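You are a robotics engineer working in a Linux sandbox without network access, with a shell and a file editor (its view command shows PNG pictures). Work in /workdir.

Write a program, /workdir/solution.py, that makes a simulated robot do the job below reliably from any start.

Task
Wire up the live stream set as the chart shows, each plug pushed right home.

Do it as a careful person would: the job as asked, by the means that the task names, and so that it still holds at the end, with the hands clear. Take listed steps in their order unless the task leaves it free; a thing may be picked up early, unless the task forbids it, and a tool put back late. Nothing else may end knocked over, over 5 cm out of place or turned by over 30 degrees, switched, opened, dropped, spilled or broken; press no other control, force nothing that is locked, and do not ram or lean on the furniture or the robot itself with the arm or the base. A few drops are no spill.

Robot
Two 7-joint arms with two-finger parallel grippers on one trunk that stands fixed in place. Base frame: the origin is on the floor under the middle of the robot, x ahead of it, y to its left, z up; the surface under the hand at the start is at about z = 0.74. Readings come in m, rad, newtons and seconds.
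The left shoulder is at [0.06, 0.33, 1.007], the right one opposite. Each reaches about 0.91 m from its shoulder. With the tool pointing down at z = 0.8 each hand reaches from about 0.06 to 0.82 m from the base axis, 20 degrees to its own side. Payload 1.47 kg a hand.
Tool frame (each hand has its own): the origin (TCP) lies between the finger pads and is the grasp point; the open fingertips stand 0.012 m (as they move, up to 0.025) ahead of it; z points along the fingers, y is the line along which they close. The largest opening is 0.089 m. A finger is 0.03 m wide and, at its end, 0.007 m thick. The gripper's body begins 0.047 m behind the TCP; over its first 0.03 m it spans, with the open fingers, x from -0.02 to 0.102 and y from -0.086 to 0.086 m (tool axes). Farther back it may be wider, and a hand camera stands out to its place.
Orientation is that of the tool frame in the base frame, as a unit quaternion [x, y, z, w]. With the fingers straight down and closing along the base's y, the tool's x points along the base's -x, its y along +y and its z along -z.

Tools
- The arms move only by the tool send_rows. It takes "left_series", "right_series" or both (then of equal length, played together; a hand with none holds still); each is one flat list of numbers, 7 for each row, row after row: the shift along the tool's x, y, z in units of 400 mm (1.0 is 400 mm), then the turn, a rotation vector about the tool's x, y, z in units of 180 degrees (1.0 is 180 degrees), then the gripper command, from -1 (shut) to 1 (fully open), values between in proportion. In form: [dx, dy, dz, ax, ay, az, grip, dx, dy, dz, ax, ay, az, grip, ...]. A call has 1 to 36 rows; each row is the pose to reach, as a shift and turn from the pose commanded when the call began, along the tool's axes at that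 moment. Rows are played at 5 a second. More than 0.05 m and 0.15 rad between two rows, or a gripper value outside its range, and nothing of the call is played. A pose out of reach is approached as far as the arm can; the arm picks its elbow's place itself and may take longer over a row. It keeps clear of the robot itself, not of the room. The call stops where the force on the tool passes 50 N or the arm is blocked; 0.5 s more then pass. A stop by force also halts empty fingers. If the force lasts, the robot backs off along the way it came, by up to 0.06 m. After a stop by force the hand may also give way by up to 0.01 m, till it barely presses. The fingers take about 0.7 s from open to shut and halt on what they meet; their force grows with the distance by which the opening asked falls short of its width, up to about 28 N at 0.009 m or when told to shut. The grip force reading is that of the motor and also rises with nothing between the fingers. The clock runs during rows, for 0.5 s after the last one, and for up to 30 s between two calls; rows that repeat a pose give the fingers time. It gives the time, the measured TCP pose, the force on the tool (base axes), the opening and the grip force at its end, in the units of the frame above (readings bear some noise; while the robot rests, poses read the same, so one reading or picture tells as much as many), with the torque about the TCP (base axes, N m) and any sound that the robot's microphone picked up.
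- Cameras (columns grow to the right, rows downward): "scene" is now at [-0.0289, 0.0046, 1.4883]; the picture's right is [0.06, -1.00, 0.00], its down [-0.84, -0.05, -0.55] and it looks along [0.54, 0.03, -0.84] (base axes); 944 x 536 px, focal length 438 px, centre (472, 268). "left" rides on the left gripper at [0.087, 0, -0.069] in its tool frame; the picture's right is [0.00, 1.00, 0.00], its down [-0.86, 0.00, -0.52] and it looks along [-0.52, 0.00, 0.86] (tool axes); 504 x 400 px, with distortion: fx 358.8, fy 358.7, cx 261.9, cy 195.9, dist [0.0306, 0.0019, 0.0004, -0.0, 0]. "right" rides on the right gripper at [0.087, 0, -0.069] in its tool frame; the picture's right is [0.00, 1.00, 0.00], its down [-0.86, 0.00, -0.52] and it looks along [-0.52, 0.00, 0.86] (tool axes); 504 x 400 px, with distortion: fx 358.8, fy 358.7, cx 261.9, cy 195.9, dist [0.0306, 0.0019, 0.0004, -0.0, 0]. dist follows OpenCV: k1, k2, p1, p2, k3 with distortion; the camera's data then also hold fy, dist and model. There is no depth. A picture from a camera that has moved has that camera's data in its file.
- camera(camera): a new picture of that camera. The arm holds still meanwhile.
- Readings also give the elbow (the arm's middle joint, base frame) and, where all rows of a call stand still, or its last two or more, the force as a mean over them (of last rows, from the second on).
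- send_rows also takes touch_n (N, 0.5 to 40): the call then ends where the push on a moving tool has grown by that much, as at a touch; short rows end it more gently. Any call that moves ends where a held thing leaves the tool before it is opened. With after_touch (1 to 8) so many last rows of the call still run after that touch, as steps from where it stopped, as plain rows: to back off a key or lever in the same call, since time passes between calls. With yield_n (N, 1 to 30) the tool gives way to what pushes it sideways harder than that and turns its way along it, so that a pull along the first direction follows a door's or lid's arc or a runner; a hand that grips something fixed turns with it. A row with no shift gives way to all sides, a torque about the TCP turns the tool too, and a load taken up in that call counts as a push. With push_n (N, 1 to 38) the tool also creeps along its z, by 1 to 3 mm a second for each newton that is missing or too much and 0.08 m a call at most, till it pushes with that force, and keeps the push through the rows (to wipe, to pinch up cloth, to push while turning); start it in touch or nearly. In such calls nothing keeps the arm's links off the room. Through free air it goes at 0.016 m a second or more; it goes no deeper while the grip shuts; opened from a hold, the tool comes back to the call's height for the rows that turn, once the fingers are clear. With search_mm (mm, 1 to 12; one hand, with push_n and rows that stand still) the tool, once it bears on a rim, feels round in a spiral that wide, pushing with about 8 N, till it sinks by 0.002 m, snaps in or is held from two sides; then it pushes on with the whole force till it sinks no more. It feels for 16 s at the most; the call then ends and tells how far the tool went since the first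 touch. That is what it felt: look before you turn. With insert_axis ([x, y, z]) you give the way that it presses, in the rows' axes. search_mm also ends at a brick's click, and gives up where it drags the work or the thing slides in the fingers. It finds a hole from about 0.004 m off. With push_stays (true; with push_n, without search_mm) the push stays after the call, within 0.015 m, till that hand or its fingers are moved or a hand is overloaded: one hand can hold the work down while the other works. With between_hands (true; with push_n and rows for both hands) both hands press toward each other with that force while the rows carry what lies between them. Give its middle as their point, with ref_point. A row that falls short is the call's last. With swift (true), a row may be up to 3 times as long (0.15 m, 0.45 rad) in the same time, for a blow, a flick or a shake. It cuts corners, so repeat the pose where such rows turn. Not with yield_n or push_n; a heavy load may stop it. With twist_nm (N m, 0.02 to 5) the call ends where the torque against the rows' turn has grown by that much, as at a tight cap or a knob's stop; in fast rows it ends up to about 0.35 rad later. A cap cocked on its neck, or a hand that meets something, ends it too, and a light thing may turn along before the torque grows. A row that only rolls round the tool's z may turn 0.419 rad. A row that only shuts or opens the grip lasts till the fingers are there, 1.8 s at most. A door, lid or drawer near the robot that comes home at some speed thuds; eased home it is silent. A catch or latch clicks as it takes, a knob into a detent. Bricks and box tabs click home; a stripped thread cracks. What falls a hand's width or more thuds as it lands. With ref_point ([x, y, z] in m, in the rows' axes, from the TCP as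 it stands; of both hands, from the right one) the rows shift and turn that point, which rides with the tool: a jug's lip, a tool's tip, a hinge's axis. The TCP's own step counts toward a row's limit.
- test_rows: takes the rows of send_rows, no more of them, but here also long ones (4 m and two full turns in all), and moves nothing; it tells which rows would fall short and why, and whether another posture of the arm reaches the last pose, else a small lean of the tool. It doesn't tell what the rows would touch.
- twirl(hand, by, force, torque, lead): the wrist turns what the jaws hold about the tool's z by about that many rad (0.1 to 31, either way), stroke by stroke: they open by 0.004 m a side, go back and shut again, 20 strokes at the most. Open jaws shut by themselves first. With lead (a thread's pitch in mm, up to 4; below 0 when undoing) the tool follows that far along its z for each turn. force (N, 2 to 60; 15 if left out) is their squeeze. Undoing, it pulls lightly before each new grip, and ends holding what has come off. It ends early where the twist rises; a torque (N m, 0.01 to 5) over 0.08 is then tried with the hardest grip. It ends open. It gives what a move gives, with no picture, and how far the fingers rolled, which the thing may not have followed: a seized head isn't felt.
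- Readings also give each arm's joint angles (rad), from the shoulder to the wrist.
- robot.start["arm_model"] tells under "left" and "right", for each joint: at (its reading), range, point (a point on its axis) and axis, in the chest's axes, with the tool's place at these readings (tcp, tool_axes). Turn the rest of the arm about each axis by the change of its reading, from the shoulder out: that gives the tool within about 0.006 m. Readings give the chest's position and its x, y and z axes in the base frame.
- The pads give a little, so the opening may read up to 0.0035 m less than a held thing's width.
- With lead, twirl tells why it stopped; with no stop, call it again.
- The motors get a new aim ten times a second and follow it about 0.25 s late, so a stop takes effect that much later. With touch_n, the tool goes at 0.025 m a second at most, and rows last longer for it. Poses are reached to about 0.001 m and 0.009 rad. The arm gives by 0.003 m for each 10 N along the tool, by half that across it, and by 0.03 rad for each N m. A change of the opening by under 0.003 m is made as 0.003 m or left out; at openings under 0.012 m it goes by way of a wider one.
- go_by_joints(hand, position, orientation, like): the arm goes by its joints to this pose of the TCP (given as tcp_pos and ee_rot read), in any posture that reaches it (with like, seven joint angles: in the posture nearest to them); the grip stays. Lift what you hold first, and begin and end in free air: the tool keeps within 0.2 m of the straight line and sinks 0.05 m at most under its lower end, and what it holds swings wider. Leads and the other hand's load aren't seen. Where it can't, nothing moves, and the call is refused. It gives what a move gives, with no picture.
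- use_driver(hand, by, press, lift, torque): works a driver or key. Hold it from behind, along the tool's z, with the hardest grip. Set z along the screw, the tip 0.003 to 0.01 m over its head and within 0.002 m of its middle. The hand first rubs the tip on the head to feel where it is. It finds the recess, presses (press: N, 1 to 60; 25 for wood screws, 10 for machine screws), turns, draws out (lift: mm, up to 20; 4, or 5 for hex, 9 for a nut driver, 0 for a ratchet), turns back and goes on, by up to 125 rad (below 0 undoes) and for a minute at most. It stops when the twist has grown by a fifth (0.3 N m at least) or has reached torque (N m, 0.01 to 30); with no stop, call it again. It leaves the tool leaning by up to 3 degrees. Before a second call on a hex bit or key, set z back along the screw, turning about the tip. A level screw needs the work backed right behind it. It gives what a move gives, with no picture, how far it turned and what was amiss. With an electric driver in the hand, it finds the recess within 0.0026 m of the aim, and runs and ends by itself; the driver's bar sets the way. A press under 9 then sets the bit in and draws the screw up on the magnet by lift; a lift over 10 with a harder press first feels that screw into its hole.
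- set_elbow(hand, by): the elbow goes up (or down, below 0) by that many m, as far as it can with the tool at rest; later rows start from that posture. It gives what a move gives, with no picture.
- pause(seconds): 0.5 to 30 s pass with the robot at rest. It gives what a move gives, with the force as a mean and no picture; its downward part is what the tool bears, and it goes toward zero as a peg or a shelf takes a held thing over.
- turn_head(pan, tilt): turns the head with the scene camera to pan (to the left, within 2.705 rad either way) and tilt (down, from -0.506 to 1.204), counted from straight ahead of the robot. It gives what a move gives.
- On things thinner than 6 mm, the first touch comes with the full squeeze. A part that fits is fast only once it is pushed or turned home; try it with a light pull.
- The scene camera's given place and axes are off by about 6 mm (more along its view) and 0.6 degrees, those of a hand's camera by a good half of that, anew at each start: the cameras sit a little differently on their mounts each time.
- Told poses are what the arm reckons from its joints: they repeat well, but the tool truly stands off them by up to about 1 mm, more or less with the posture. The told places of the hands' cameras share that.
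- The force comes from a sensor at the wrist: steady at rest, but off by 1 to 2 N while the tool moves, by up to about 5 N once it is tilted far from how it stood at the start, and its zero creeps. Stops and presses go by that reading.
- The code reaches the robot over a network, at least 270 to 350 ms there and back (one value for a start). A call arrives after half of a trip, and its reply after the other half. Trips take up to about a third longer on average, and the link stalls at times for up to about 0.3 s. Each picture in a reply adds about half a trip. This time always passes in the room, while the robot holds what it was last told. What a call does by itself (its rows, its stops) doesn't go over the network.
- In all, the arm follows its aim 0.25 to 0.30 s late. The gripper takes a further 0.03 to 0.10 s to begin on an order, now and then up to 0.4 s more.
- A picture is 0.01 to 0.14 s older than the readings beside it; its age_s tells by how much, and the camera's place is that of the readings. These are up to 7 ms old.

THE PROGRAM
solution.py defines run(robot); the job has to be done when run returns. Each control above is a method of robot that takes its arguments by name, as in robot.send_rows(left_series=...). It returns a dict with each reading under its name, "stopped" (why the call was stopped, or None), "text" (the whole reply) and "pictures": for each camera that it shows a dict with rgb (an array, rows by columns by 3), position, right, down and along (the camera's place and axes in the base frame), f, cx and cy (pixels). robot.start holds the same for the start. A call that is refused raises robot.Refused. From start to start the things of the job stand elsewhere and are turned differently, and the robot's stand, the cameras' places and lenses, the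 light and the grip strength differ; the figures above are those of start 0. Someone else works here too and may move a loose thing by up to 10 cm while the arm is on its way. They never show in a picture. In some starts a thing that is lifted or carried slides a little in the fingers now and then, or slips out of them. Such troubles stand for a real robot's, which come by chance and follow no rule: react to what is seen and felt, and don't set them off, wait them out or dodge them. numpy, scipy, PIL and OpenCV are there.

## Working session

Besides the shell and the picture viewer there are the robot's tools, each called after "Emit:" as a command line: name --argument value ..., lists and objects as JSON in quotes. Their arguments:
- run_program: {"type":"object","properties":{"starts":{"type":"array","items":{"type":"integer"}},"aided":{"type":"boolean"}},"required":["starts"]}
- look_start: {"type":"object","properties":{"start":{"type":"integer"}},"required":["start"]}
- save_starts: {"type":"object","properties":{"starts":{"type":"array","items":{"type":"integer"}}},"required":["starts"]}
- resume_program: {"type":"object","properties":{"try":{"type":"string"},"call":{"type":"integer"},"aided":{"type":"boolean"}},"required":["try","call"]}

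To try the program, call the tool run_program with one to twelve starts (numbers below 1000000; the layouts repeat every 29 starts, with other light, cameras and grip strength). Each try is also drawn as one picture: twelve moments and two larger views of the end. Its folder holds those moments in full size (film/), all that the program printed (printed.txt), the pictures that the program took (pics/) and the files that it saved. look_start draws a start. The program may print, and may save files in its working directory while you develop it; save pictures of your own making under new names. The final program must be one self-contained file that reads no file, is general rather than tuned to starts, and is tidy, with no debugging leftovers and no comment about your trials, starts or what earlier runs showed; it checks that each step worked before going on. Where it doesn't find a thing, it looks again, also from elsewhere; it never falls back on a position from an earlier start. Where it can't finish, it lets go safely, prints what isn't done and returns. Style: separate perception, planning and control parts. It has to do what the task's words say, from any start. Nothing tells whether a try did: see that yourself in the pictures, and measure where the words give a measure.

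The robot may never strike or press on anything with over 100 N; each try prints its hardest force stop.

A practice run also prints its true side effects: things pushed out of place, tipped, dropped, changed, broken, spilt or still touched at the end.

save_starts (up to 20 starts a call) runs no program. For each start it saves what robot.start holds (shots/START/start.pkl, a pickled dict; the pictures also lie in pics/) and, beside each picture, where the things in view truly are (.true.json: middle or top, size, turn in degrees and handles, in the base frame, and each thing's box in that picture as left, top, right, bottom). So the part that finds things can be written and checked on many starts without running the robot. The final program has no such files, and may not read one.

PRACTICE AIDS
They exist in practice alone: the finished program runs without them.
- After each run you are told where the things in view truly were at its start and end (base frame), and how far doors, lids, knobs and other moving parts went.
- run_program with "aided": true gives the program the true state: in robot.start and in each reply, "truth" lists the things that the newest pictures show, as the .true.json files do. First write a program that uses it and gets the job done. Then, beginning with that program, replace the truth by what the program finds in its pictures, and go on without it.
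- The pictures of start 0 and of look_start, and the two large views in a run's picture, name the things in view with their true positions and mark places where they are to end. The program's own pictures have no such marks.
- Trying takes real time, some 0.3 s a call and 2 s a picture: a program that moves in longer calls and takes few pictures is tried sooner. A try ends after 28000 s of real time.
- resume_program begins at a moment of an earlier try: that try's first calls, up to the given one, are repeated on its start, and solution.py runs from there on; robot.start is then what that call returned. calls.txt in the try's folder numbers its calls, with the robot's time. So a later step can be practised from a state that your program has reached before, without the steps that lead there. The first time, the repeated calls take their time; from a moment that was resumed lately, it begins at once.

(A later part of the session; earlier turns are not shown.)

View /workdir/v/a.png

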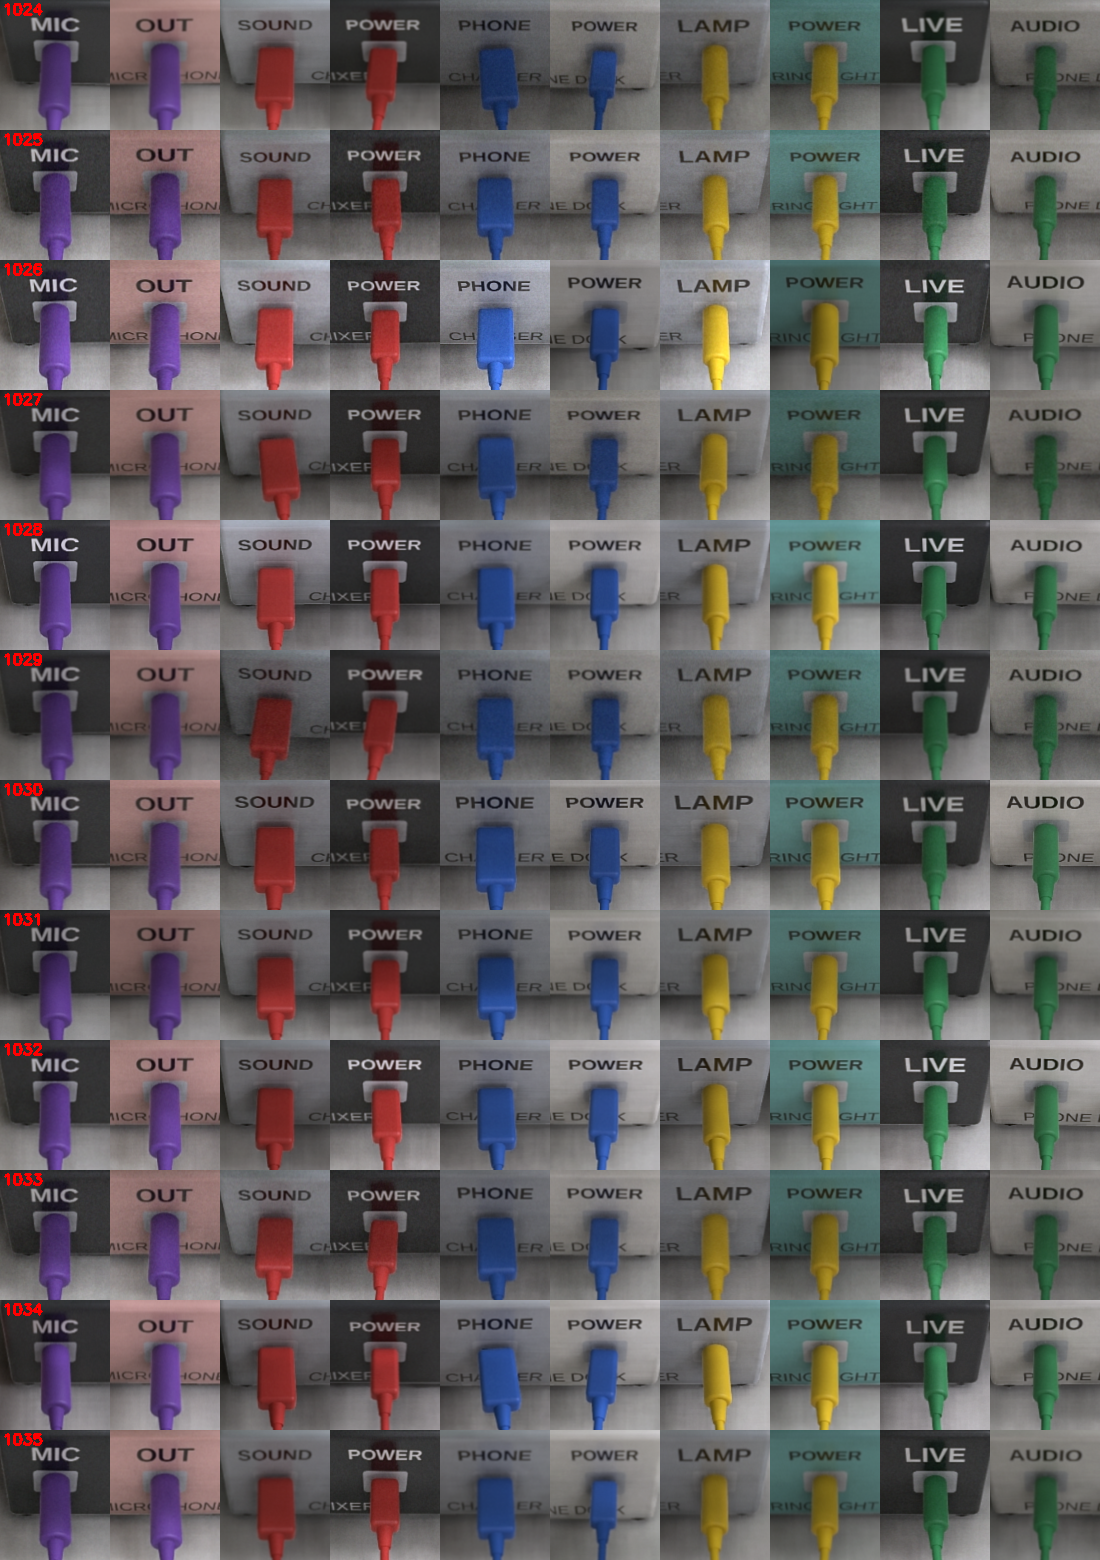

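View /workdir/v/b.png

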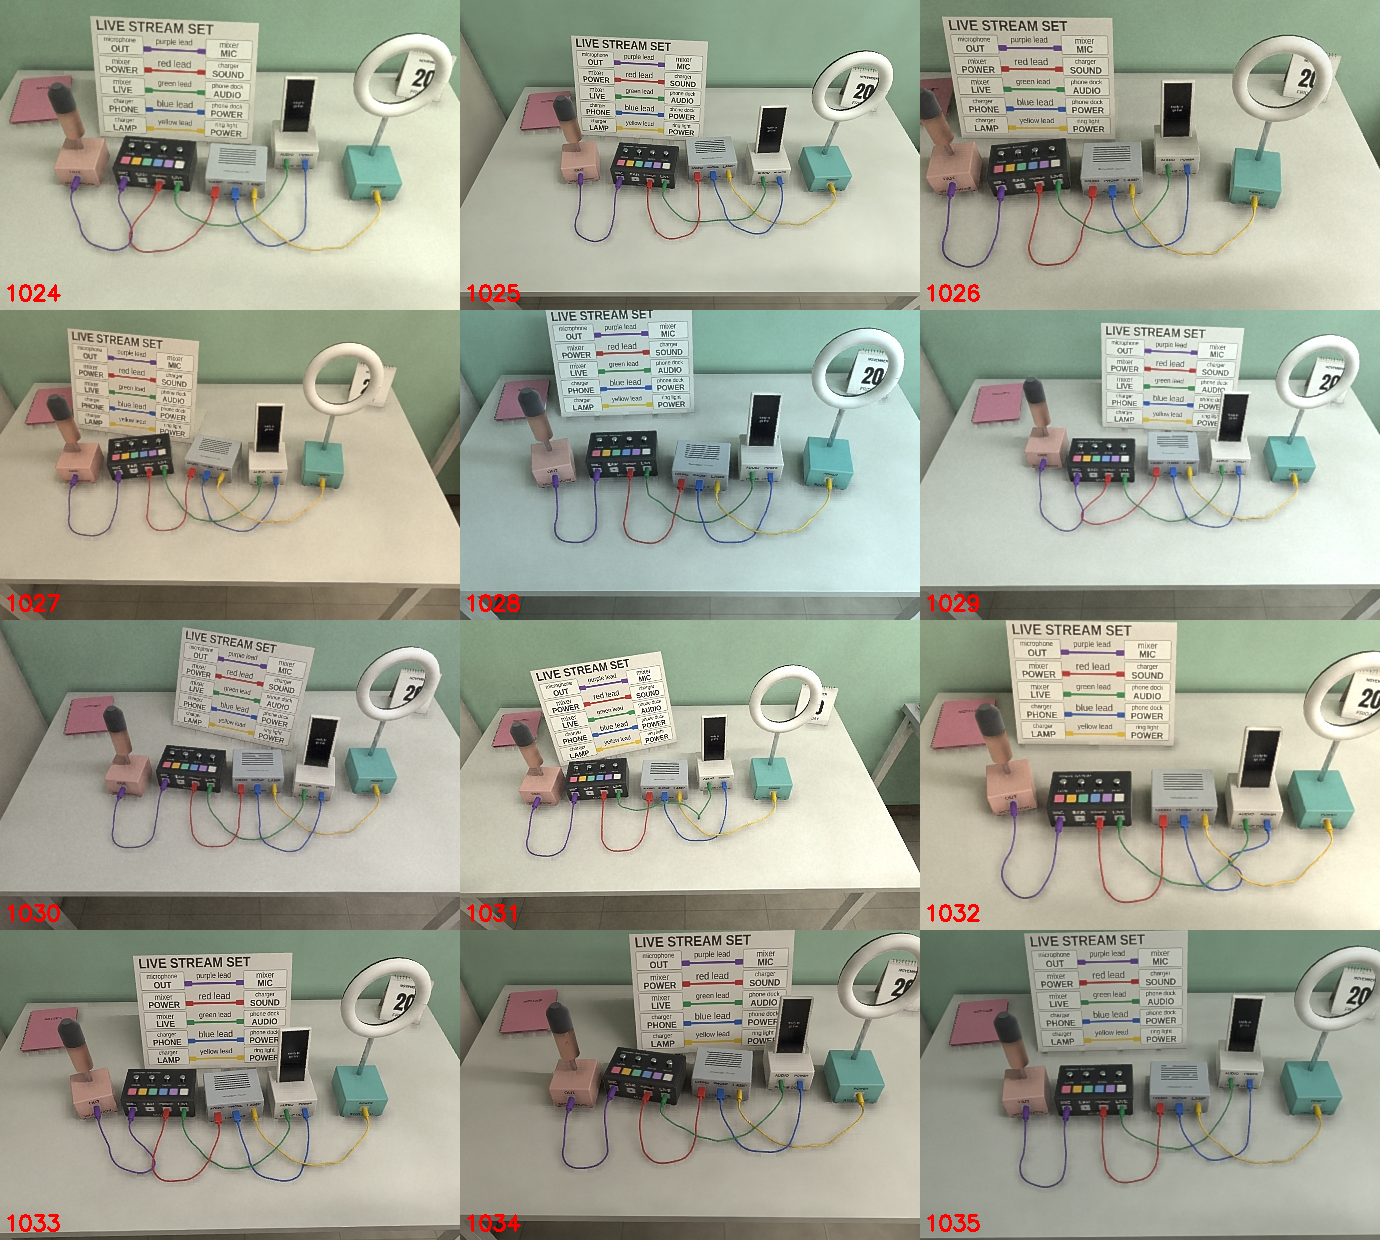

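View /workdir/runs/046_start1031/film.png

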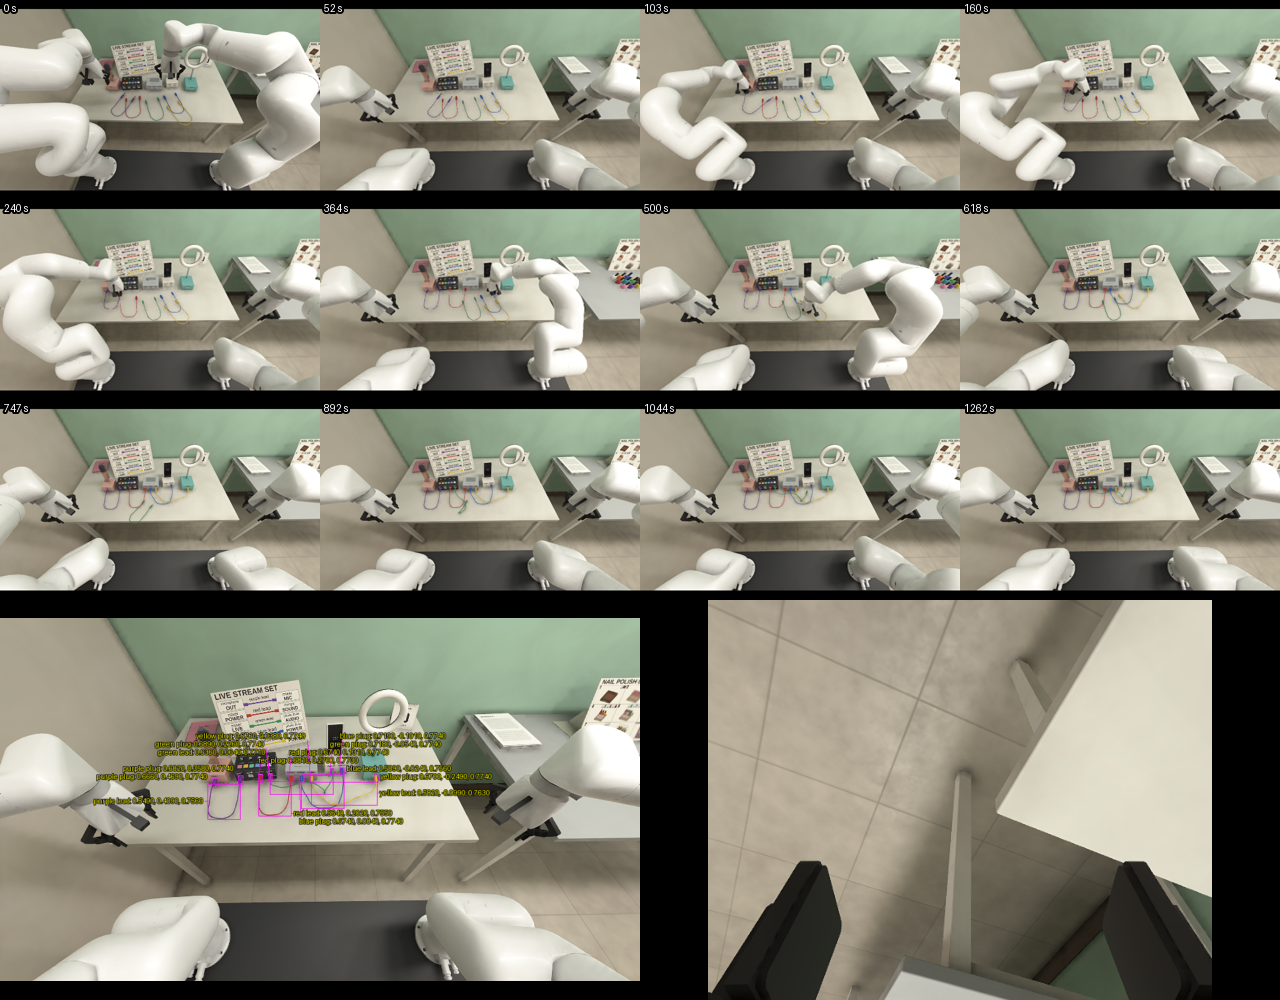

